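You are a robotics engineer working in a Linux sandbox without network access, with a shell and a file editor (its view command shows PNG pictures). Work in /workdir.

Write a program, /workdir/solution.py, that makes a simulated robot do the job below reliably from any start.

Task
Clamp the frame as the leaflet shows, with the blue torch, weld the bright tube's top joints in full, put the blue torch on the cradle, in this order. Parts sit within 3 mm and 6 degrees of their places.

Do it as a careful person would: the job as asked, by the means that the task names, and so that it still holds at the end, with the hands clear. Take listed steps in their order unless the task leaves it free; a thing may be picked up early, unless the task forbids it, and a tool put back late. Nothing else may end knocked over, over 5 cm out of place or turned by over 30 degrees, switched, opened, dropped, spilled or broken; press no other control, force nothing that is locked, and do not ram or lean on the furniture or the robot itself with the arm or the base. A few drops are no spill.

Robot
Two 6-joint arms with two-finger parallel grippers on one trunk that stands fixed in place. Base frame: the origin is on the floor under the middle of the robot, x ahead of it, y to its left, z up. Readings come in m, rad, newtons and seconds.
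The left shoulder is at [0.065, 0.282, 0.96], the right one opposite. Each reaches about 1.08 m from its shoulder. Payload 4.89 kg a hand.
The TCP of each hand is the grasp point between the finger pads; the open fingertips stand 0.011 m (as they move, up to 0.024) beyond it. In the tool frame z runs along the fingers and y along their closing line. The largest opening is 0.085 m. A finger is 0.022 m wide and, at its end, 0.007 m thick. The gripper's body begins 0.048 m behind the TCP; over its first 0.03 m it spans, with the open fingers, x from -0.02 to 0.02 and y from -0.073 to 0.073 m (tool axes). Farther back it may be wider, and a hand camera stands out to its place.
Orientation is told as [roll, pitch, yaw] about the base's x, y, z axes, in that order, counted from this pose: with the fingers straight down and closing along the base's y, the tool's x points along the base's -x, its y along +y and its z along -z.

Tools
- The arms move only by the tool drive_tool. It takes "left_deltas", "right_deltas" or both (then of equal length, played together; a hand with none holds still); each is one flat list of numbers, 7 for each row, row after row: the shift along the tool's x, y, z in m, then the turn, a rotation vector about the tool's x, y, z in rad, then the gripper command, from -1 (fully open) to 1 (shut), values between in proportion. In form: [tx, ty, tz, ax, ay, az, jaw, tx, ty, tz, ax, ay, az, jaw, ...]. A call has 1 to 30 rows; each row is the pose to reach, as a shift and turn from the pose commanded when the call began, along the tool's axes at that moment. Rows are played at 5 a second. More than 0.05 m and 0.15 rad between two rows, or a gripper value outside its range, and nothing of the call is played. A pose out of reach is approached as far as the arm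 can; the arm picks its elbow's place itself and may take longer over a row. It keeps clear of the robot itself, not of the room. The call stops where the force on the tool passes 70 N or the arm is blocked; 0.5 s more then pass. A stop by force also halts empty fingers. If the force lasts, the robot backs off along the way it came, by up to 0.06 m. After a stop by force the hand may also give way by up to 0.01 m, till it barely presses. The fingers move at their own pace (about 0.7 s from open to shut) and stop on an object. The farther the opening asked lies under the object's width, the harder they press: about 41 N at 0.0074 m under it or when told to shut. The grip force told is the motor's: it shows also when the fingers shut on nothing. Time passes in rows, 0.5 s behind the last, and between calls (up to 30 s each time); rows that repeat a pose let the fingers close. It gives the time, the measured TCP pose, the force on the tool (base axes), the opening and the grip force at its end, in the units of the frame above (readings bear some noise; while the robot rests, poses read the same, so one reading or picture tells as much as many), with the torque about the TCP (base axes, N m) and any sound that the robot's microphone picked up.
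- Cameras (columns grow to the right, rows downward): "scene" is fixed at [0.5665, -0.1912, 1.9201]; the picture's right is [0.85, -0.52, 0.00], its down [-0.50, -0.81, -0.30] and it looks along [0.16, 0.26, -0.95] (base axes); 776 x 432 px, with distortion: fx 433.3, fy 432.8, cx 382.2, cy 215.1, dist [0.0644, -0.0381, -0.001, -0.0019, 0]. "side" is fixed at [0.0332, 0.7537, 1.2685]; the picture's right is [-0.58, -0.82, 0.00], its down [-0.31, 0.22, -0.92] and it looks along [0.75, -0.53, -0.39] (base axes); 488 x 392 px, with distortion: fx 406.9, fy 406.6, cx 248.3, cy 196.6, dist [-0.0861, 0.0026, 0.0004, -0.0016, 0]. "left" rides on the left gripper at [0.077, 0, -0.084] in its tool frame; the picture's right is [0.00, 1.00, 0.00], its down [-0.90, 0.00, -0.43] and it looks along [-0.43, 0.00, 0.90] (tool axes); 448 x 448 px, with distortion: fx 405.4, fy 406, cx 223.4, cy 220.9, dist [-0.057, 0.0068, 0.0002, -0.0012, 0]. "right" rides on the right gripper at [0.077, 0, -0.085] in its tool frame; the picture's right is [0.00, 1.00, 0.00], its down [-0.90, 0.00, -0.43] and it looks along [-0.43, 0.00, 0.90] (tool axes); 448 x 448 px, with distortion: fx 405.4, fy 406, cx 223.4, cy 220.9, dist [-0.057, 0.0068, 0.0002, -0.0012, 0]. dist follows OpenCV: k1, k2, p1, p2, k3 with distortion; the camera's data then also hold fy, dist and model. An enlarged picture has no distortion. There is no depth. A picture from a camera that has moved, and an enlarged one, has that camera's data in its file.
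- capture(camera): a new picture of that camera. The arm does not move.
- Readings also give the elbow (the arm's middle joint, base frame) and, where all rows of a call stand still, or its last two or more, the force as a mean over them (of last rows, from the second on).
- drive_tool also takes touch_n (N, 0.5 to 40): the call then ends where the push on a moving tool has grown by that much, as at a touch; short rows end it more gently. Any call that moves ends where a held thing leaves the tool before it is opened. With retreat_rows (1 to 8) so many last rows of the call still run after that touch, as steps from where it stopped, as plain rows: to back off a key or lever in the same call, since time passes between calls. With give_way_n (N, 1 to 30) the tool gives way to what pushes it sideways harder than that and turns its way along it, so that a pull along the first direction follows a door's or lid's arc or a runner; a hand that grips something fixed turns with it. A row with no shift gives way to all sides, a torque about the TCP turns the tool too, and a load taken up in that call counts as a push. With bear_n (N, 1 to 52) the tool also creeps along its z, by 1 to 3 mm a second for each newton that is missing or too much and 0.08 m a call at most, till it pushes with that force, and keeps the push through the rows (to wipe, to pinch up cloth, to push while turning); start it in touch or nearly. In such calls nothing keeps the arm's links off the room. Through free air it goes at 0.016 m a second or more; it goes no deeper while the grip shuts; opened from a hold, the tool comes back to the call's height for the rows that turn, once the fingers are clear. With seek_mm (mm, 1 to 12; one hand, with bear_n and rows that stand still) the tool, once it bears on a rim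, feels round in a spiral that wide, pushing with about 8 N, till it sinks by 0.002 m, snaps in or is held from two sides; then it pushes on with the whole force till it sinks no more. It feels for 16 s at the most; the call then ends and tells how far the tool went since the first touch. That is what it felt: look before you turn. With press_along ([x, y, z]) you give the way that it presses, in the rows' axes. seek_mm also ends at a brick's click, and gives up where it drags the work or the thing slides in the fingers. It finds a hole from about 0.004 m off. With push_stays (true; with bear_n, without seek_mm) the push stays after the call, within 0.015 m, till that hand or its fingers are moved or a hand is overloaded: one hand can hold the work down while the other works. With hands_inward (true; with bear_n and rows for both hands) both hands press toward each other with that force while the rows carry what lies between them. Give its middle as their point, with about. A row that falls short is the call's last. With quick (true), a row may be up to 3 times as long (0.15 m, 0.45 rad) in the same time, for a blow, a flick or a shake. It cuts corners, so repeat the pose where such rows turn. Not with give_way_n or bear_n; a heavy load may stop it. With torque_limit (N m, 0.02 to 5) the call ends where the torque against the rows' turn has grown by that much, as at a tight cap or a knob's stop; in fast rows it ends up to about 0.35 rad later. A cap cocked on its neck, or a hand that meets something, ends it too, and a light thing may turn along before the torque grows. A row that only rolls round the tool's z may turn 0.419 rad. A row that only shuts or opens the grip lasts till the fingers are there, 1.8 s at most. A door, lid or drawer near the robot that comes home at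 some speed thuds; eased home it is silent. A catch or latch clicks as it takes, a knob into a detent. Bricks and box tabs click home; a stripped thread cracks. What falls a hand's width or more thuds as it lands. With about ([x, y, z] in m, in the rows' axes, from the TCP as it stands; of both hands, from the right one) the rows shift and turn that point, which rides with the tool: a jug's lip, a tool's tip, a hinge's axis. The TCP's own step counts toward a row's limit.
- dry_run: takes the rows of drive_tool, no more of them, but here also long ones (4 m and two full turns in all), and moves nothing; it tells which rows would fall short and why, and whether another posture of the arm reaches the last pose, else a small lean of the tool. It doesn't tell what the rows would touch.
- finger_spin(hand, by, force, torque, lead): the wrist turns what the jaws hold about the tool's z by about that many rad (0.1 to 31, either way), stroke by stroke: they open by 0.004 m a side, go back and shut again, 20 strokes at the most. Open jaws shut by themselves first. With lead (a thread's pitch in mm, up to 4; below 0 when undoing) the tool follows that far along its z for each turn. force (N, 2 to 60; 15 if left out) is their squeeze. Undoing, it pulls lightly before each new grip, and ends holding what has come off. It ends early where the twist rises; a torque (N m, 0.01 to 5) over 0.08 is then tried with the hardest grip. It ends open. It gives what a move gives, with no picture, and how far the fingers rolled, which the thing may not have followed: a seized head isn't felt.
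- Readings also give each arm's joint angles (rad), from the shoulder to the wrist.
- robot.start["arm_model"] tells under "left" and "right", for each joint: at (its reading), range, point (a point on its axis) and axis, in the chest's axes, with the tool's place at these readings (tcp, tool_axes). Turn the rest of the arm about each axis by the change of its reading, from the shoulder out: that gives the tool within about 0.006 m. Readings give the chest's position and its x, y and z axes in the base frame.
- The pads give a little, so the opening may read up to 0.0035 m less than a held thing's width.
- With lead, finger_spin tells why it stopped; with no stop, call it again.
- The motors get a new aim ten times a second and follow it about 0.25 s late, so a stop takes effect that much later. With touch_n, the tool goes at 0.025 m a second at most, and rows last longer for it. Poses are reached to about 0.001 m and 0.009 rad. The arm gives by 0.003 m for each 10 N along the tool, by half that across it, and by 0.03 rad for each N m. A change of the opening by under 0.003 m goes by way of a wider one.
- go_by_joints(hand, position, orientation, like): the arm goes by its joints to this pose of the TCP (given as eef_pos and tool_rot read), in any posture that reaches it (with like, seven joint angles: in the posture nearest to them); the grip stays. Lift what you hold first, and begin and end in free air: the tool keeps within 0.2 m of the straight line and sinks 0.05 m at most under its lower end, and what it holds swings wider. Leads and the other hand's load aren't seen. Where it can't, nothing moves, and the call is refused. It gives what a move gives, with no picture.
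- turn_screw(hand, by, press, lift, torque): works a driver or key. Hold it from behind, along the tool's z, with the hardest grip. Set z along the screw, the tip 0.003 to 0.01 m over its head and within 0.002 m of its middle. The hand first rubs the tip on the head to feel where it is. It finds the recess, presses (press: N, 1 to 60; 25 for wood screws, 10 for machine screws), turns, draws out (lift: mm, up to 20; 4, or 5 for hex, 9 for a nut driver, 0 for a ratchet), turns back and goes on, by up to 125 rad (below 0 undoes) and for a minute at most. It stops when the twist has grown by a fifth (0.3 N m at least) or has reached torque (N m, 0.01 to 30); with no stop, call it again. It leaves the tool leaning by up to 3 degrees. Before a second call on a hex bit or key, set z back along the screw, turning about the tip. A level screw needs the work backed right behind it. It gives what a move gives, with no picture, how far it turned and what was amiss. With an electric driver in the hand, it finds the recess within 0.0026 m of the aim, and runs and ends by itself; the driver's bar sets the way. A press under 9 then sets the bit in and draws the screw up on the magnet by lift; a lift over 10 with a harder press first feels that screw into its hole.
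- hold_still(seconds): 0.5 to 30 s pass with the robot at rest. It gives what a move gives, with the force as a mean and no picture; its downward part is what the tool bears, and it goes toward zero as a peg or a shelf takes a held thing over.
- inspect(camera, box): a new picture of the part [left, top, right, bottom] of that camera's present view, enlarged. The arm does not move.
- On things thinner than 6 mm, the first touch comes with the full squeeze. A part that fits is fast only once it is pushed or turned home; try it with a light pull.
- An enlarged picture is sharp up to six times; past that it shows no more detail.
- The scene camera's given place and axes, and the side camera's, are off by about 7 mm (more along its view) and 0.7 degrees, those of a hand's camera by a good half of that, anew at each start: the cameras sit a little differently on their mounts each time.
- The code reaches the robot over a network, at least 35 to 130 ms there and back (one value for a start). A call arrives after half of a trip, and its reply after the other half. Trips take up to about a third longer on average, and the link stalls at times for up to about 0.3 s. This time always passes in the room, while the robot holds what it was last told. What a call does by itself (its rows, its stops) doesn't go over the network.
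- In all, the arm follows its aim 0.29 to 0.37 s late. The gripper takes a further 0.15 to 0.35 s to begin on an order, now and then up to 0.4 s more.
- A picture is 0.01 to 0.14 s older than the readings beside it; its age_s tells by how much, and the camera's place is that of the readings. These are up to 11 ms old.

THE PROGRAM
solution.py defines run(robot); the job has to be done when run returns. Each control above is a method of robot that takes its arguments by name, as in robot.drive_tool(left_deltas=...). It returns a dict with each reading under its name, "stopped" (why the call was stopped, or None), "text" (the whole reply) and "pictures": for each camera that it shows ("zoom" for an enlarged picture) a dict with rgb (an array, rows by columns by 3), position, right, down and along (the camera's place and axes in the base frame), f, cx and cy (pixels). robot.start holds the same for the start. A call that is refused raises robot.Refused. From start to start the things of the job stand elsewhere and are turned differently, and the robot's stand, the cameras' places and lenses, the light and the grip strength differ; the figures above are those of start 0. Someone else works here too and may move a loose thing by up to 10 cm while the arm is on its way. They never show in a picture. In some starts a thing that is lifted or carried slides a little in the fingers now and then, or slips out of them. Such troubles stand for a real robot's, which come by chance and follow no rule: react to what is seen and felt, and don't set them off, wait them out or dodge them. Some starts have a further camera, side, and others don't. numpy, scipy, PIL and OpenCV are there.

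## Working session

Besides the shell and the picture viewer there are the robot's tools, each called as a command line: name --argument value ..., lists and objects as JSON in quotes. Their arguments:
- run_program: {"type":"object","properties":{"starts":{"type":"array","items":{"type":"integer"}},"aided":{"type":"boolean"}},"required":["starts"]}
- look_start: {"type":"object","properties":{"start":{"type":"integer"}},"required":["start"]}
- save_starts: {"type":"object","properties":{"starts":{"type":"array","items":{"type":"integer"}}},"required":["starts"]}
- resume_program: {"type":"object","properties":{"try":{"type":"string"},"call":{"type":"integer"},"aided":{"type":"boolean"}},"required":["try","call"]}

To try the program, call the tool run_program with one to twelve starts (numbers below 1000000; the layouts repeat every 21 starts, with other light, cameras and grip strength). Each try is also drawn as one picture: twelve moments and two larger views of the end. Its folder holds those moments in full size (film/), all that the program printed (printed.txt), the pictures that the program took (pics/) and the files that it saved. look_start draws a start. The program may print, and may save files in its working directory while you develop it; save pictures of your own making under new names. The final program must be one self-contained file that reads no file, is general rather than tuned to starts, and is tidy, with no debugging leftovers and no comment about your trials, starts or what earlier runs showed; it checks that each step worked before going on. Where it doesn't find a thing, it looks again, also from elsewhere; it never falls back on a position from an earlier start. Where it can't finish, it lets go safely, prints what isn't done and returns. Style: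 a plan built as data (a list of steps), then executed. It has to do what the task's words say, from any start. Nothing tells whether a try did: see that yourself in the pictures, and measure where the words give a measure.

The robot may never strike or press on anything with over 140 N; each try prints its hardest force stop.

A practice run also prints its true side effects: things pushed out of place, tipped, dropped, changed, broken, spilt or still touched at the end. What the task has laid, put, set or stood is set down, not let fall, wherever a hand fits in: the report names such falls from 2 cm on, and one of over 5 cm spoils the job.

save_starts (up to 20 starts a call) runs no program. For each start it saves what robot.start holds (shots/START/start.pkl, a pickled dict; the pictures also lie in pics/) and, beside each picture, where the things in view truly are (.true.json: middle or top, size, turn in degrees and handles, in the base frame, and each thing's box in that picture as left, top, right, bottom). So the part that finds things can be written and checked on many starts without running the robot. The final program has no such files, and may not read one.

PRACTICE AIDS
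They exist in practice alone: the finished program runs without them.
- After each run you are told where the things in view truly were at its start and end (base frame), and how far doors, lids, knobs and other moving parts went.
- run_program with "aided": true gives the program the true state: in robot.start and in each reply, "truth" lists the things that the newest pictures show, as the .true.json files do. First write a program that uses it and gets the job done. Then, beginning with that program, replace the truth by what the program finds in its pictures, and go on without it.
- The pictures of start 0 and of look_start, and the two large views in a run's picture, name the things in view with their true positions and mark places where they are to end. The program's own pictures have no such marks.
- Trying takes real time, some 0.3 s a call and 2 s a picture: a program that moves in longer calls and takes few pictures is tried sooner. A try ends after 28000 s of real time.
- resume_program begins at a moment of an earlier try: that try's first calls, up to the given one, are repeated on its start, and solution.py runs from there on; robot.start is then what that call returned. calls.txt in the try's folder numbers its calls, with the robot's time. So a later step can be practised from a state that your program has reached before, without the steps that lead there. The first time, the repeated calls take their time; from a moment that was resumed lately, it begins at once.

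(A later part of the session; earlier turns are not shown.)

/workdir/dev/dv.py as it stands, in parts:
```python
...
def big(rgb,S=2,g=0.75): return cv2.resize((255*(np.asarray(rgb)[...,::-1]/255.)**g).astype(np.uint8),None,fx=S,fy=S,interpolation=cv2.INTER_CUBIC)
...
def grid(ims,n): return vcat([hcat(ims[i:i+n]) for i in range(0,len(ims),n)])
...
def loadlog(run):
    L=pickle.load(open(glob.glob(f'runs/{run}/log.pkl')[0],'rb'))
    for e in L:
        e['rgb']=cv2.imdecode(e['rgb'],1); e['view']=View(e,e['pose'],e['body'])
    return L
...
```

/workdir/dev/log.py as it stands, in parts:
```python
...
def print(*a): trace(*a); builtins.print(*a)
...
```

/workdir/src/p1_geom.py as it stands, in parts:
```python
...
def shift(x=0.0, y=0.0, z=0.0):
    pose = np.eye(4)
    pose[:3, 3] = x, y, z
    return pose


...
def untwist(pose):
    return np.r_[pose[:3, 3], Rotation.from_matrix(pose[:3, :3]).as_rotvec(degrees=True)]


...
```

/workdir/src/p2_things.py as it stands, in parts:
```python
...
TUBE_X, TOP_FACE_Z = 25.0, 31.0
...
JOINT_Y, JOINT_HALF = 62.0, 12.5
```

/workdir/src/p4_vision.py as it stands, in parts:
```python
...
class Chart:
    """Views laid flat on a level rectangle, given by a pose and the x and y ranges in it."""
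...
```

```bash
cd /workdir; cat src/p8_fit.py src/p8a_clamp.py src/p99_plan.py; cat dev/main.py dev/log.py dev/t_show.py dev/dv.py build.sh dev/mkresume.py
```

```text
# ------------------------------------------------------------------------------- loading the fixture

IN_THE_PADS = (4, 0.5, 4, 0.7, 6, 0.7)      # the slack of a held part, in the tool's axes


class Fitter(Surveyor):
    """Takes the loose parts and seats them."""

    def seat(self, kind, place):
        """Bring a part to its place, by way of the table where no one grasp does it."""
        cell, goal = self.cell, self.cell.bench @ place
        for _ in range(5):
            self.survey()
            parts = sorted((part for part in cell.loose if part.kind is kind), key=lambda part: cell.effort(part, goal))
            if not parts:
                raise Setback(f"no loose {kind.name} is in sight")
            for part in parts:
                self.examine(part)
                if self.accept(part, goal):
                    return
                transfer = cell.next_transfer(part, part.pose, goal)
                if transfer:
                    break
            else:
                self.push_free(parts, goal)
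                continue
            trace("  transfer", transfer.hand, "final" if transfer.final else "stage", round(transfer.cost, 1), transfer.width, transfer.opening, untwist(transfer.grasp))
            self.pick(part, transfer)
            part = self.put(transfer.hand, transfer.target, transfer.final)
            if transfer.final and self.check(part, goal):
                return
        raise Setback(f"the {kind.name} does not get to its place")

    def accept(self, part, goal):
        """Count a part as fitted if it sits in its place."""
        if not any(np.all(np.less(apart(part.pose @ symmetry, goal), (2.2, 4))) for symmetry in part.kind.symmetries):
            return False
        self.cell.loose.remove(part)
        self.cell.fitted.append(Part(part.kind, goal))
        return True

    def check(self, part, goal):
        views = [self.view(hand, part.corners(), 20) for hand in HANDS if norm(self.arms.aims[hand][:3, 3] - part.centre) < 450]
        found = fit(views, part.kind.shape, goal, self.blockers(part), (1.5, 1.5, 1.5, 0.2, 1, 1), goal)
        trace("  check", round(found.support, 2), round(found.length), untwist(inv(part.pose) @ found.pose))
        part.pose = found.pose
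        return found.support > 0.45 and self.accept(part, goal)

    def push_free(self, parts, goal):
        for part in parts:
            shove = self.cell.shove(part, goal)
            if shove:
                hand, way_in, end = shove
                self.park(OTHER[hand])
                self.approach(hand, 0, way_in, part)
                self.cell.loose.remove(part)
                blocked = self.arms.glide(hand, [end], 5, touch_n=20)
                self.arms.glide(hand, [shift(*6 * unit(way_in[-1][:3, 3] - end[:3, 3])) @ self.arms.aims[hand]])
                self.cell.loose.append(Part(part.kind, shift(*(end - way_in[-1])[:3, 3]) @ part.pose, 3.0))
                if blocked:
                    raise Setback(f"the {part.kind.name} does not slide")
                return
        raise Setback(f"no hand can take a {parts[0].kind.name}")

    def approach(self, hand, opening, way_in, part):
        """Go gently to a part, after a last look that it is still there."""
        self.arms.grip(hand, opening)
        self.travel(hand, way_in[0])
        view = self.view(hand, part.corners(), 15)
        if view.shows(part.corners(), self.blockers(part)).mean() > 0.3 and not self.unmoved(part, [view]):
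            self.cell.loose.remove(part)
            raise Setback(f"the {part.kind.name} has moved")
        if self.arms.glide(hand, way_in[1:], 5, touch_n=8):
            raise Setback("the hand met something on its way in")

    def pick(self, part, transfer):
        hand, arms = transfer.hand, self.arms
        way_in, way_out = self.cell.pick_ways(part, transfer)
        self.park(OTHER[hand])
        self.approach(hand, transfer.opening, [*way_in, transfer.source @ transfer.grasp], part)
        arms.grip(hand, 0)
        trace("  grip", arms.opening(hand), arms.force(hand), arms.readings[hand + "_wrist_torque"], untwist(inv(transfer.source @ transfer.grasp) @ arms.tool(hand)))
        self.cell.loose.remove(part)
        if not -3.5 < arms.opening(hand) - transfer.width < 2:
            arms.grip(hand, transfer.opening)
            arms.glide(hand, way_in[::-1])
            raise Setback(f"the fingers did not close well on the {part.kind.name}")
        self.loads[hand] = Part(part.kind, inv(transfer.grasp))
        if arms.glide(hand, way_out[:1], 4, touch_n=25):
            raise Setback(f"the {part.kind.name} does not come up")
        arms.glide(hand, way_out[1:])

    def measure_load(self, hand, helped):
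        """See how a part sits in the fingers, with the other hand's camera too if it is to be helped."""
        load = self.loads[hand]
        for _ in range(2):
            held = Part(load.kind, self.arms.tool(hand) @ load.pose)
            views = [self.view(hand, held.corners(), 15)]
            if helped and self.vantage(OTHER[hand], held.corners(), load.kind.ranges, views):
                views.append(self.view(OTHER[hand], held.corners(), 35))
            tool = self.arms.tool(hand)
            found = max((method(views, load.kind.shape, held.pose, self.blockers(), IN_THE_PADS, tool) for method in (fit, search)),
                        key=lambda found: found.support)
            trace("  load", len(views), round(found.support, 2), round(found.length), untwist(inv(tool) @ found.pose @ inv(load.pose)), found.spread)
            if found.support > 0.5:
                load.pose = inv(tool) @ found.pose
                return
        raise Setback(f"the {load.kind.name} is not seen in the fingers")

    def hover(self, hand, target):
        """Hold the load over a target; tells whether that can be done as it sits in the fingers."""
        tool = target @ inv(self.loads[hand].pose)
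        way = self.cell.place_way(hand, tool, self.riding(hand), self.obstacles(hand), 0.0)
        if way is None:
            return False
        if np.any(np.greater(apart(self.arms.aims[hand], way[-1]), (14, 12))):
            if not self.try_travel(hand, way[0]):
                return False
            way = way[1:]
        if way:
            self.arms.glide(hand, way[-1:] if len(way) > 2 else way)
        return True

    def put(self, hand, target, precisely):
        """Set the load down at the target and let go of it."""
        arms, load = self.arms, self.loads[hand]
        for _ in range(3):
            if not self.hover(hand, target):
                break
            self.measure_load(hand, precisely)
            if not self.hover(hand, target):
                break
            tool = target @ inv(load.pose)
            if self.lower(hand, tool, load.kind.entry) < (1.5 if precisely else 5):
                return self.release(hand)
            arms.glide(hand, [shift(z=HOVER) @ tool])
        raise Setback(f"the {load.kind.name} cannot be put in its place as it is held")

    def lower(self, hand, tool, entry):
        """Go down till the load bears, and tell how far short of the tool pose that is."""
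        arms = self.arms
        arms.glide(hand, [shift(z=entry) @ tool], 6)
        trace("  above", untwist(arms.tool(hand) @ inv(tool))[3:], arms.tool(hand)[:3, 3] - tool[:3, 3], arms.force(hand))
        touched = arms.glide(hand, [shift(z=-6) @ tool], 3, touch_n=9)
        trace("  lowered", touched, untwist(arms.tool(hand) @ inv(tool))[3:], arms.tool(hand)[:3, 3] - tool[:3, 3], arms.force(hand), arms.readings[hand + "_wrist_torque"])
        if not touched:
            arms.glide(hand, [arms.tool(hand)])
        return arms.tool(hand)[2, 3] - tool[2, 3]

    def release(self, hand):
        arms, load = self.arms, self.loads[hand]
        part = Part(load.kind, arms.tool(hand) @ load.pose, 0.5)
        self.loads[hand] = None
        self.cell.loose.append(part)
        arms.grip(hand, arms.opening(hand) + RELEASE_PLAY)
        arms.glide(hand, [shift(z=HOVER) @ arms.aims[hand]], 8)
        return part

    def put_aside(self, hand):
        """Set the load down at a free place that suits the way it is held."""
        cell, load = self.cell, self.loads[hand]
        self.park(OTHER[hand])
        for rest in load.kind.rests:
            places, room = cell.resting_places(load, rest)
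            places = np.concatenate([places @ symmetry for symmetry in load.kind.symmetries])
            tools = places @ inv(load.pose)
            costs = (cell.ease(hand, tools) - np.tile(room, len(load.kind.symmetries)) / 25
                     + norm(tools[:, :3, 3] - self.arms.aims[hand][:3, 3], axis=1) / 300
                     + np.abs(cell.posture(hand, tools).roll) / 200)
            for index in np.argsort(costs)[:60:5]:
                if np.isfinite(costs[index]) and self.hover(hand, places[index]):
                    self.lower(hand, shift(z=-8) @ tools[index], HOVER)
                    self.release(hand)
                    return
        raise Setback(f"no place to put the {load.kind.name} down")

    def recover(self):
        """After a setback: leave both hands empty."""
        for hand in HANDS:
            if self.loads[hand] and self.arms.opening(hand) < 2:
                self.loads[hand] = None
            if self.loads[hand]:
                self.put_aside(hand)


# ------------------------------------------------------------------------------------------- clamps

class Clamper(Fitter):
    """Shuts the toggle clamps."""

    def see_lever(self, side):
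        """Measure how far a lever leans by the middle of its red handle, from overhead or else from close by."""
        cell, leans = self.cell, np.arange(LEVER_SHUT - 8, LEVER_OPEN + 8, 0.5)
        swing = np.array([apply(cell.bench @ lever_pose(side, lean), LEVER_HANDLE) for lean in leans])
        self.park(*HANDS)
        for camera in ("scene", *HANDS):
            if camera == "scene" or self.vantage(camera, swing[::10], (300, 360)):
                view = self.view(camera, swing, 45)
                scale = view.pixel_size(swing.mean(0))
                for pixels in patches(view.image, RED)[:3]:
                    misses = norm(view.project(swing) - pixels.mean(0), axis=1) * scale
                    trace("   lever", side, camera, len(pixels) * scale ** 2, misses.min(), leans[misses.argmin()])
                    if len(pixels) * scale ** 2 > 120 and misses.min() < 4:
                        cell.levers[side] = leans[misses.argmin()]
                        return cell.levers[side]
        raise Setback("the lever is not in sight")

    def clamp(self, side):
        cell, arms = self.cell, self.arms
        for _ in range(3):
            lean = self.see_lever(side)
            if lean < LEVER_SHUT + 3:
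                return
            way = cell.lever_way(side)
            if way is None:
                raise Setback("no hand can swing the lever")
            hand, grasp, way_in = way
            trace("  lever way", hand, untwist(grasp))
            self.reach_in(hand, LEVER_OPENING, way_in)
            arms.grip(hand, 0)
            trace("  grip", arms.opening(hand), arms.force(hand))
            try:
                for stage in np.linspace(lean, LEVER_SHUT - 3, 14)[1:]:
                    arms.drive({hand: [cell.bench @ lever_pose(side, stage) @ grasp] * 3})
                    trace("  swing", stage, untwist(inv(cell.bench @ lever_pose(side, 0)) @ arms.tool(hand) @ inv(grasp)), arms.force(hand), arms.readings[hand + "_wrist_torque"], arms.opening(hand))
            finally:
                arms.grip(hand, LEVER_OPENING)
                cell.levers[side] = -untwist(inv(cell.bench @ lever_pose(side, 0)) @ arms.tool(hand) @ inv(grasp))[3]
        raise Setback("the clamp does not stay shut")

    def reach_in(self, hand, opening, way_in):
        self.arms.grip(hand, opening)
        self.travel(hand, way_in[0])
        if self.arms.glide(hand, way_in[1:], 5, touch_n=8):
            raise Setback("the hand met something on its way in")


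# -------------------------------------------------------------------------------------------- plan

PLAN = [
    ("find the fixture", Fitter.find_fixture),
    ("seat the far left nest", Fitter.seat, NEST, shift(75, 75)),
    ("seat the far right nest", Fitter.seat, NEST, shift(75, -75)),
    ("seat the near left nest", Fitter.seat, NEST, shift(-75, 75) @ turn("z", 180)),
    ("seat the near right nest", Fitter.seat, NEST, shift(-75, -75) @ turn("z", 180)),
    ("lay the right beam in its nests", Fitter.seat, BEAM, shift(0, -75, 18.5)),
    ("lay the left beam in its nests", Fitter.seat, BEAM, shift(0, 75, 18.5)),
    ("lay the bright tube in its saddles", Fitter.seat, TUBE, shift(TUBE_X, 0, 18.5) @ turn("z", 90)),
    ("shut the right clamp", Clamper.clamp, -1),
    ("shut the left clamp", Clamper.clamp, 1),
]
ATTEMPTS = 5


def carry_out(job, title, action, *arguments):
    """Try a step till it works; tells whether it did."""
    for _ in range(ATTEMPTS):
        try:
            action(job, *arguments)
            return True
        except Setback as setback:
            print(f"{title}: {setback}")
            job.recover()
    return False


def run(robot):
    job = Fitter(robot)
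    for number, step in enumerate(PLAN):
        if not carry_out(job, *step):
            print("Not done: " + "; ".join(title for title, *_ in PLAN[number:]))
            return


import base64, copy
STATES = {}
KINDS = {k.name: k for k in STOCK}
def snapshot(job):
    c = job.cell; P = lambda p: p and (p.kind.name, p.pose, p.doubt)
    return dict(shoulders=c.shoulders, bench=c.bench, leaflet=c.leaflet, levers=dict(c.levers), cradle=c.cradle, loose=[P(p) for p in c.loose], fitted=[P(p) for p in c.fitted],
                loads={h: P(p) for h, p in job.loads.items()}, aims=dict(job.arms.aims), sags=dict(job.arms.sags), asked=dict(job.arms.asked), mounts=dict(job.cameras.mounts),
                lenses={n: dict(f=l["f"], cx=l["cx"], cy=l["cy"], rgb=np.zeros(np.shape(l["rgb"])[:2] + (0,))) for n, l in job.cameras.lenses.items()},
                readings={k: v for k, v in job.arms.readings.items() if k not in ("pictures", "truth")}, extra={k: v for k, v in vars(job).items() if k not in ("arms", "cameras", "cell", "loads")})
def restore(cls, robot, S):
    job = cls.__new__(cls); P = lambda p: p and Part(KINDS[p[0]], p[1], p[2])
    job.arms = a = Arms.__new__(Arms); a.robot, a.readings, a.aims, a.asked = robot, S["readings"], S["aims"], S["asked"]
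    a.sags = S.get("sags") or {h: np.eye(4) for h in HANDS}
    job.cameras = k = Cameras.__new__(Cameras); k.robot, k.arms, k.lenses, k.mounts = robot, a, S["lenses"], S["mounts"]
    job.cell = c = Cell(S["shoulders"]); c.bench, c.leaflet, c.levers, c.cradle = (S[n] for n in ("bench", "leaflet", "levers", "cradle"))
    c.loose, c.fitted = [P(p) for p in S["loose"]], [P(p) for p in S["fitted"]]; job.loads = {h: P(p) for h, p in S["loads"].items()}
    if "torch" in S: c.cradle = c.bench @ CRADLE_PLACE; c.loose.append(Part(TORCH, c.cradle, 1.0))
    vars(job).update(S["extra"]); return job
def mark(job, n, tag):
    STATES[n] = dict(snapshot(job), calls=job.arms.robot.calls); TAG[0] = tag; trace("==", n, tag, "call", job.arms.robot.calls, "view", len(LOG), job.arms.robot.t)
JOB = [c for c in list(globals().values()) if isinstance(c, type) and issubclass(c, Mover)][-1]
def run(robot):
    spy = Spy(robot); t0 = time.time(); first = 0
    if "RESUME" in globals():
        first, S = pickle.loads(base64.b64decode(RESUME)); job = restore(JOB, spy, S); spy.calls = S.get("calls", 0)
    else: job = JOB(spy)
    try:
        if "experiment" in globals(): experiment(job)
        else:
          for number, step in list(enumerate(PLAN))[first:globals().get("LAST_STEP")]:
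            STATES[number] = dict(snapshot(job), calls=spy.calls); TAG[0] = step[0]
            trace("== %d %s   call %d view %d t %.0f real %.0f" % (number, step[0], spy.calls, len(LOG), spy.t, time.time() - t0))
            if not carry_out(job, *step): print("NOT DONE"); break
          else: STATES[number + 1] = dict(snapshot(job), calls=spy.calls); print("== end   call %d t %.0f real %.0f" % (spy.calls, spy.t, time.time() - t0))
    except Exception:
        trace(traceback.format_exc()); builtins.print(traceback.format_exc()[-300:])
    save_log(); pickle.dump(STATES, open("states.pkl", "wb"))


import pickle, time, traceback
np.set_printoptions(precision=2, suppress=True, linewidth=200)
import builtins
TRACE = []
def trace(*a): a and TRACE.append(" ".join(str(round(x, 2) if isinstance(x, float) else x) for x in a))
def print(*a): trace(*a); builtins.print(*a)
OFF_AIM = 1.8
LOG = []; TAG = [""]; TRUTH = {}
class Spy:
    "records truth and the time"
    def __init__(s, robot): s.r = robot; s.start = robot.start; s.Refused = robot.Refused; s.truth = robot.start.get("truth"); s.t = 0; s.calls = 0
    def __getattr__(s, name):
        def call(**kw):
            r = getattr(s.r, name)(**kw); s.calls += 1
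            if r.get("truth"): s.truth = r["truth"]
            if "t" in r: s.t = r["t"]
            odd = [x for x in r["text"].split("\n") if not x.startswith(("left_", "right_", "t:", "chest")) and "joints allow" not in x and x.strip()]
            if name != "inspect" and odd and not (len(odd) == 1 and "as much as was asked" in odd[0]): trace("   [%s t=%s]" % (name, s.t), " | ".join(odd)[:400])
            return r
        return call
_view = Mover.view
def view(self, camera, points=None, margin=0.0):
    v = _view(self, camera, points, margin)
    LOG.append(dict(tag=TAG[0], camera=camera, rgb=cv2.imencode(".png", v.image.astype(np.uint8))[1], f=v.focal, cx=v.centre[0] + .5, cy=v.centre[1] + .5, pose=v.pose, body=v.body,
                    truth=self.arms.robot.truth, tools={h: self.arms.tool(h) for h in HANDS}, openings={h: self.arms.opening(h) for h in HANDS}, bench=self.cell.bench, t=self.arms.robot.t,
                    loose=[(p.kind.name, p.pose, p.doubt) for p in self.cell.loose], fitted=[(p.kind.name, p.pose, p.doubt) for p in self.cell.fitted],
                    loads={h: p and (p.kind.name, p.pose) for h, p in self.loads.items()}, points=points, levers=dict(self.cell.levers)))
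    v.number = len(LOG) - 1
    return v
Mover.view = view
def save_log(): open("trace.txt", "w").write("\n".join(TRACE) + "\n"); pickle.dump(LOG, open("log.pkl", "wb"))
def true_pose(t):
    T = shift(*np.array(t["centre"]) * 1000)
    if t["name"] == "yellow nest": return T @ turn("z", t["yaw"] - 90) @ shift(-2.95, 0, -4.5), NEST
    return T @ shift(z=0.5) @ turn("z", t["yaw"]), BEAM if t["name"] == "dark beam" else TUBE
"usage: t_show.py run n,n,n [cols] [scale]"
exec(open('dev/dv.py').read())
L=loadlog(sys.argv[1]); ims=[]; S=float(sys.argv[4]) if len(sys.argv)>4 else 1
for n in eval('['+sys.argv[2]+']'):
    e=L[n]; im=big(e['rgb'],S,.75)
    for h,l in e['loads'].items():
        if l and len(sys.argv)<6: draw_shape(im,e['view'],KINDS[l[0]].shape,e['tools'][h]@l[1],S)
    cv2.putText(im,f"{n%len(L)} {e['camera']} t={e['t']}",(4,16),0,.5,(0,255,255),1); ims.append(im)
cv2.imwrite('m1.png',grid(ims,int(sys.argv[3]) if len(sys.argv)>3 else 4))
"dev helpers: load modules, draw overlays"
import glob,json,time,sys,pickle
trace=lambda *a: print(*[round(x,2) if isinstance(x,float) else x for x in a])
for f in sorted(glob.glob('src/p[0-9]*_*.py')): exec(compile(open(f).read(),f,'exec'))
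np.set_printoptions(precision=1,suppress=True,linewidth=200)
CUBE=np.array(list(itertools.product((-1,1),repeat=3)),float)
CE=[(i,j) for i in range(8) for j in range(i) if np.abs(CUBE[i]-CUBE[j]).sum()==2]
def pj(pose,f,c,P):
    q=apply(inv(pose),P); return f*q[...,:2]/q[...,2:]+c,q[...,2]
def draw_boxes(im,pose,f,c,boxes,col=(0,255,0),S=2):
    for b in boxes:
        uv,z=pj(pose,f,c,apply(b,CUBE))
        if z.min()<10: continue
        uv=(uv+.5)*S-.5
        for i,j in CE: cv2.line(im,tuple((uv[i]*16).astype(int).tolist()),tuple((uv[j]*16).astype(int).tolist()),col,1,cv2.LINE_AA,4)
def big(rgb,S=2,g=0.75): return cv2.resize((255*(np.asarray(rgb)[...,::-1]/255.)**g).astype(np.uint8),None,fx=S,fy=S,interpolation=cv2.INTER_CUBIC)
def hcat(ims):
    h=max(i.shape[0] for i in ims); return np.hstack([np.pad(i,((0,h-i.shape[0]),(0,4),(0,0))) for i in ims])
def vcat(ims):
    w=max(i.shape[1] for i in ims); return np.vstack([np.pad(i,((0,4),(0,w-i.shape[1]),(0,0))) for i in ims])
def grid(ims,n): return vcat([hcat(ims[i:i+n]) for i in range(0,len(ims),n)])
HE9={'left':np.array([-0.8,-2.3,-2.3,*np.degrees([0.0033,-0.0013,-0.002])]),'right':np.array([-3.8,-0.3,5.2,*np.degrees([0.006,-0.0050,0.0005])])}
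def picpose(c): return frame(np.array(c['position'])*1000,c['along'],c['right'])
def loadpic(path):
    c=json.load(open(path[:-4]+'.json')); c['rgb']=cv2.imread(path)[...,::-1].copy(); return c
CAMERA_MOUNT = shift(77, 0, -84.3) @ turn("z", 90) @ turn("x", -25.5)
def loadlog(run):
    L=pickle.load(open(glob.glob(f'runs/{run}/log.pkl')[0],'rb'))
    for e in L:
        e['rgb']=cv2.imdecode(e['rgb'],1); e['view']=View(e,e['pose'],e['body'])
    return L
def true_pose(t):
    T = shift(*np.array(t["centre"]) * 1000)
    if t["name"] == "yellow nest": return T @ turn("z", t["yaw"] - 90) @ shift(-2.95, 0, -4.5), NEST
    return T @ shift(z=0.5) @ turn("z", t["yaw"]), BEAM if t["name"] == "dark beam" else TUBE
def truths(L):
    seen={}
    for e in L:
        for t in e["truth"] or []:
            if t["name"] in ("yellow nest", "dark beam", "bright tube"): seen[tuple(t["centre"])] = t
    return sorted(seen.values(),key=lambda t:t['centre'][1])
def draw_shape(im,view,shape,pose,S=2,col=(0,255,0),blockers=()):
    n,o,t=edge_runs(view,shape,pose,blockers)
    for p in ((view.project(apply(pose,shape.runs[n][:,::2].reshape(-1,3)))+.5)*S-.5): cv2.circle(im,tuple((p*16).astype(int).tolist()),10,col,-1,cv2.LINE_AA,4)
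def mkcell(bench):
    c=Cell({'left':np.array([60,420,960.]),'right':np.array([60,-420,960.])}); c.bench=bench; c.cradle=bench@CRADLE_PLACE; return c
def mkjob(bench):
    j=Surveyor.__new__(Surveyor); j.cell=mkcell(bench); j.loads=dict.fromkeys(HANDS); return j
KINDS={k.name:k for k in STOCK}
class FakeArms(Arms):
    def __init__(s,tools,openings):
        s.aims=dict(tools); s.asked=dict(openings); s.readings={}; s.tracks=[]
    def tool(s,h): return s.aims[h]
    def opening(s,h): return s.asked[h]
    def force(s,h): return np.zeros(3)
    def drive(s,tracks,**o):
        for h,t in tracks.items():
            for k,(a,b) in enumerate(zip([s.aims[h],*t],t)):
                d,an=apart(a,b)
                if d>49 or an>8.4: print('LONG ROW',h,k,len(t),round(d),round(an,1))
            s.aims[h]=t[-1]; s.tracks.append((h,t))
        return False
def job_at(run,n,base=None):
    L=loadlog(run); e=L[n]; S=pickle.load(open(f'runs/{base or run}/states.pkl','rb')); S=S[max(S)]
    j=JOBC.__new__(JOBC); j.cell=c=mkcell(e['bench']); c.leaflet=S['leaflet']; c.levers=e['levers']; c.shoulders=S['shoulders']
    c.loose=[Part(KINDS[k],p,d) for k,p,d in e['loose']]; c.fitted=[Part(KINDS[k],p,d) for k,p,d in e['fitted']]
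    j.loads={h:l and Part(KINDS[l[0]],l[1]) for h,l in e['loads'].items()}; j.arms=FakeArms(e['tools'],e['openings'])
    j.cameras=Cameras.__new__(Cameras); j.cameras.mounts=S['mounts']; return j,L
JOBC=[c for c in list(globals().values()) if isinstance(c,type) and issubclass(c,Mover)][-1]
#!/bin/bash
# usage: build.sh            -> final program (trace lines stripped)
#        build.sh files...   -> dev program
cd /workdir
if [ $# -eq 0 ]; then cat src/p[0-9]*_*.py | grep -vE '^ *trace\(' > solution.py; else cat src/p[0-9]*_*.py "$@" > solution.py; fi
python3 -c "import solution"
"usage: mkresume.py run step [last]  -> dev/resume.py"
import sys,pickle,base64
S=pickle.load(open(f'runs/{sys.argv[1]}/states.pkl','rb')); n=int(sys.argv[2])
open('dev/resume.py','w').write("\nRESUME=%r\n"%base64.b64encode(pickle.dumps((n,S[n]))).decode()+(f"LAST_STEP={sys.argv[3]}\n" if len(sys.argv)>3 else ""))
print('call',S[n]['calls'],'steps',sorted(S))
```

```bash
cd /workdir; python3 dev/t_show.py 018_start0 '*range(13)' 5 0.7 x; cat runs/018_start0/printed.txt | tail; ls runs/018_start0
```

```text
calls.txt
film
film.png
log.pkl
pics
printed.txt
solution.py
states.pkl
trace.txt
```

View /workdir/m1.png

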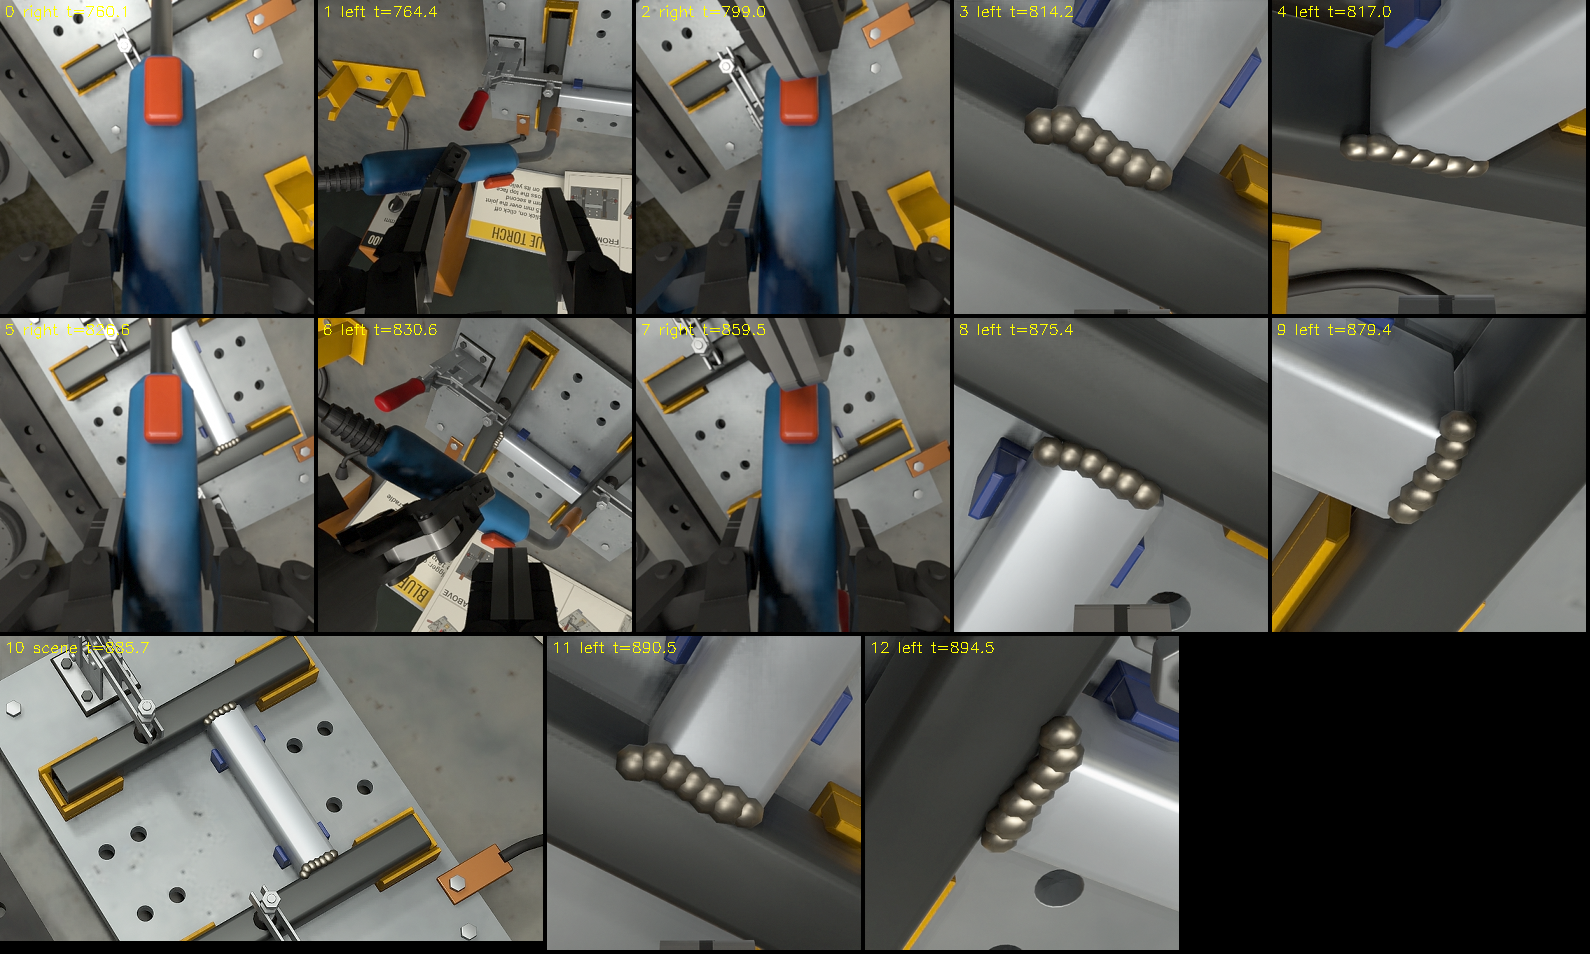

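```bash
cd /workdir; cat > dev/t_bead.py <<'EOF'
"usage: t_bead.py run n:side,..."
exec(open('dev/dv.py').read())
L=loadlog(sys.argv[1]); ims=[]
for n,side in eval('['+sys.argv[2]+']'):
    e=L[n]; ch=Chart([e['view']],e['bench']@shift(TUBE_X,side*JOINT_Y,TOP_FACE_Z+.5),(-25,25),(-12,12),0.1)
    im=big(ch.image,1,.8)
    for x in range(-25,26,5): cv2.line(im,(250+10*x,0),(250+10*x,12),(0,255,0))
    for x in (-12.5,12.5): cv2.line(im,(int(250+10*x),20),(int(250+10*x),60),(0,0,255))
    cv2.line(im,(0,120),(40,120),(0,0,255))
    cv2.putText(im,f"{n} {e['camera']} side {side}",(4,230),0,.5,(0,255,255),1); ims.append(im)
cv2.imwrite('m1.png',grid(ims,3))
EOF
python3 dev/t_bead.py 018_start0 '(3,-1),(4,-1),(10,-1),(11,-1),(12,-1),(10,1),(8,1),(9,1)'; cat runs/018_start0/printed.txt; ls start0 start0/pics; cat runs/018_start0/calls.txt | tail -5
```

```text
start0:
pics

start0/pics:
000_left.json
000_left.png
000_right.json
000_right.png
000_scene.json
000_scene.png
000_side.json
000_side.png
386 885.8 s inspect
387 890.5 s drive_tool
388 890.6 s inspect
389 894.5 s drive_tool
390 894.6 s inspect
```

View /workdir/m1.png

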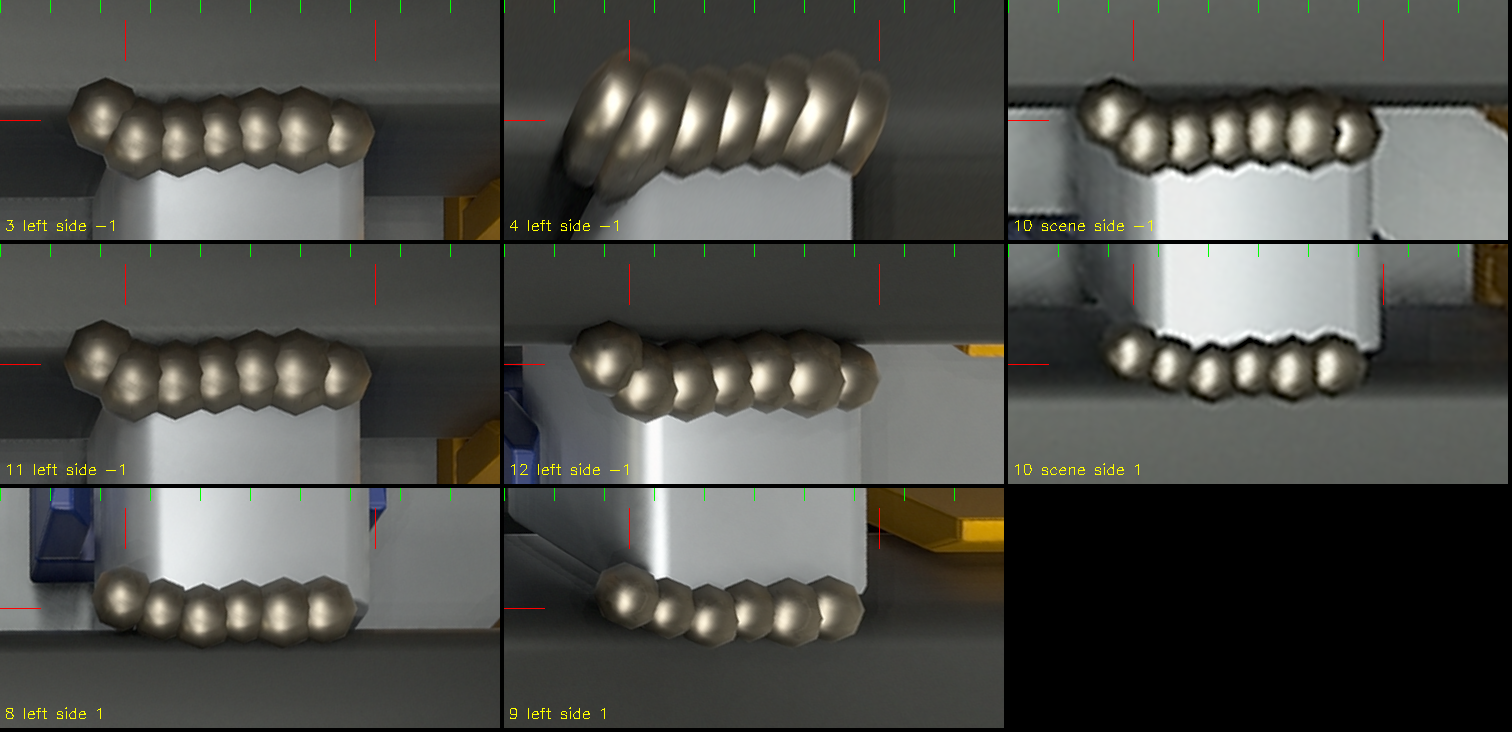

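```bash
cd /workdir; cat > /tmp/a.py <<'EOF'
exec(open('dev/dv.py').read())
L=loadlog('018_start0')
for n in (1,10):
    e=L[n]; print(n, untwist(e['bench']))
    for t in e['truth']: print({k:v for k,v in t.items() if k!='box'})
EOF
python3 /tmp/a.py | cut -c1-330
```

```text
1 [845.  100.  771.9   0.    0.    0. ]
{'name': 'yellow nest', 'centre': [0.923, 0.175, 0.776], 'size': [0.036, 0.046, 0.031], 'yaw': 90.0, 'tilt': 0, 'foot_top_z': [0.761, 0.792]}
{'name': 'yellow nest', 'centre': [0.767, 0.175, 0.776], 'size': [0.036, 0.046, 0.031], 'yaw': -90.0, 'tilt': 0, 'foot_top_z': [0.761, 0.792]}
{'name': 'yellow nest', 'centre': [0.923, 0.025, 0.776], 'size': [0.036, 0.046, 0.031], 'yaw': 90.0, 'tilt': 0, 'foot_top_z': [0.761, 0.792]}
{'name': 'yellow nest', 'centre': [0.767, 0.025, 0.776], 'size': [0.036, 0.046, 0.031], 'yaw': -90.0, 'tilt': 0, 'foot_top_z': [0.761, 0.792]}
{'name': 'dark beam', 'centre': [0.845, 0.025, 0.79], 'size': [0.19, 0.025, 0.025], 'yaw': 180.0, 'tilt': 0, 'foot_top_z': [0.778, 0.803]}
{'name': 'dark beam', 'centre': [0.846, 0.175, 0.79], 'size': [0.19, 0.025, 0.025], 'yaw': 180.0, 'tilt': 0, 'foot_top_z': [0.778, 0.803]}
{'name': 'bright tube', 'centre': [0.87, 0.099, 0.79], 'size': [0.123, 0.025, 0.025], 'yaw': 90.0, 'tilt': 0, 'foot_top_z': [0.778, 0.803]}
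{'name': 'blue torch', 'centre': [0.811, -0.042, 0.942], 'size': [0.283, 0.034, 0.082], 'yaw': -119.0, 'tilt': 34, 'foot_top_z': [0.828, 1.056]}
{'name': 'cradle', 'top': [0.925, -0.27, 0.813], 'size': [0.32, 0.06], 'yaw': -90.0}
{'name': 'blue torch trigger', 'centre': [0.831, -0.006, 0.97], 'moves': 'slides', 'axis': [-0.27, -0.5, -0.83], 'now': -0.0, 'shut_open': [0.0, 0.005]}
{'name': 'right fixture clamp lever', 'centre': [0.817, -0.052, 0.871], 'handles': [[0.817, -0.053, 0.895]], 'moves': 'turns', 'axis': [1.0, 0.0, 0.0], 'pivot': [0.817, -0.049, 0.799], 'now': 0.0, 'shut_open': [0.0, 60.0]}
{'name': 'right fixture clamp arm', 'centre': [0.817, 0.01, 0.823], 'moves': 'turns', 'axis': [1.0, 0.0, 0.0], 'pivot': [0.817, -0.027, 0.825], 'now': 0.0, 'shut_open': [-2.0, 82.0]}
{'name': 'left fixture clamp arm', 'centre': [0.817, 0.19, 0.823], 'moves': 'turns', 'axis': [-1.0, 0.0, 0.0], 'pivot': [0.817, 0.227, 0.825], 'now': 0.0, 'shut_open': [-2.0, 82.0]}
{'name': 'blue torch lead', 'centre': [0.866, -0.298, 0.841], 'corners': [[0.76, -0.133, 1.042], [0.753, -0.291, 0.879], [0.93, -0.401, 0.745], [1.133, -0.275, 0.79]], 'top_z': 1.056}
{'name': 'left fixture clamp lever', 'centre': [0.817, 0.252, 0.871], 'handles': [[0.817, 0.253, 0.895]], 'moves': 'turns', 'axis': [-1.0, 0.0, 0.0], 'pivot': [0.817, 0.249, 0.799], 'now': 0.0, 'shut_open': [0.0, 60.0]}
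{'name': 'orange welder switch', 'centre': [1.158, -0.194, 0.88], 'handles': [[1.158, -0.194, 0.88]], 'moves': 'turns', 'axis': [1.0, 0.0, 0.0], 'pivot': [1.174, -0.194, 0.88], 'now': 90.0, 'shut_open': [0.0, 90.0]}
10 [845.  100.  771.9   0.    0.    0. ]
{'name': 'yellow nest', 'centre': [0.923, 0.175, 0.776], 'size': [0.036, 0.046, 0.031], 'yaw': 90.0, 'tilt': 0, 'foot_top_z': [0.761, 0.792]}
{'name': 'yellow nest', 'centre': [0.767, 0.175, 0.776], 'size': [0.036, 0.046, 0.031], 'yaw': -90.0, 'tilt': 0, 'foot_top_z': [0.761, 0.792]}
{'name': 'yellow nest', 'centre': [0.923, 0.025, 0.776], 'size': [0.036, 0.046, 0.031], 'yaw': 90.0, 'tilt': 0, 'foot_top_z': [0.761, 0.792]}
{'name': 'yellow nest', 'centre': [0.767, 0.025, 0.776], 'size': [0.036, 0.046, 0.031], 'yaw': -90.0, 'tilt': 0, 'foot_top_z': [0.761, 0.792]}
{'name': 'dark beam', 'centre': [0.845, 0.025, 0.79], 'size': [0.19, 0.025, 0.025], 'yaw': 180.0, 'tilt': 0, 'foot_top_z': [0.778, 0.803]}
{'name': 'dark beam', 'centre': [0.846, 0.175, 0.79], 'size': [0.19, 0.025, 0.025], 'yaw': 180.0, 'tilt': 0, 'foot_top_z': [0.778, 0.803]}
{'name': 'bright tube', 'centre': [0.87, 0.099, 0.79], 'size': [0.123, 0.025, 0.025], 'yaw': 90.0, 'tilt': 0, 'foot_top_z': [0.778, 0.803]}
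{'name': 'blue torch', 'centre': [0.81, -0.229, 0.952], 'size': [0.283, 0.034, 0.082], 'yaw': -119.0, 'tilt': 23, 'foot_top_z': [0.859, 1.045]}
{'name': 'cradle', 'top': [0.925, -0.27, 0.813], 'size': [0.32, 0.06], 'yaw': -90.0}
{'name': 'blue torch trigger', 'centre': [0.826, -0.198, 0.987], 'moves': 'slides', 'axis': [-0.18, -0.35, -0.92], 'now': -0.0, 'shut_open': [0.0, 0.005]}
{'name': 'right fixture clamp lever', 'centre': [0.817, -0.052, 0.871], 'handles': [[0.817, -0.053, 0.895]], 'moves': 'turns', 'axis': [1.0, 0.0, 0.0], 'pivot': [0.817, -0.049, 0.799], 'now': 0.0, 'shut_open': [0.0, 60.0]}
{'name': 'blue torch lead', 'centre': [0.864, -0.392, 0.825], 'corners': [[1.133, -0.275, 0.79], [0.739, -0.354, 1.04], [0.741, -0.463, 0.822], [1.133, -0.275, 0.79]], 'top_z': 1.04}
{'name': 'right fixture clamp arm', 'centre': [0.817, 0.01, 0.823], 'moves': 'turns', 'axis': [1.0, 0.0, 0.0], 'pivot': [0.817, -0.027, 0.825], 'now': 0.0, 'shut_open': [-2.0, 82.0]}
{'name': 'orange welder dial', 'centre': [1.158, -0.268, 0.88], 'handles': [[1.158, -0.268, 0.88]], 'moves': 'turns', 'axis': [1.0, 0.0, 0.0], 'pivot': [1.174, -0.268, 0.88], 'now': -0.0, 'shut_open': [-120.0, 120.0]}
{'name': 'orange welder switch', 'centre': [1.158, -0.194, 0.88], 'handles': [[1.158, -0.194, 0.88]], 'moves': 'turns', 'axis': [1.0, 0.0, 0.0], 'pivot': [1.174, -0.194, 0.88], 'now': 90.0, 'shut_open': [0.0, 90.0]}
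```

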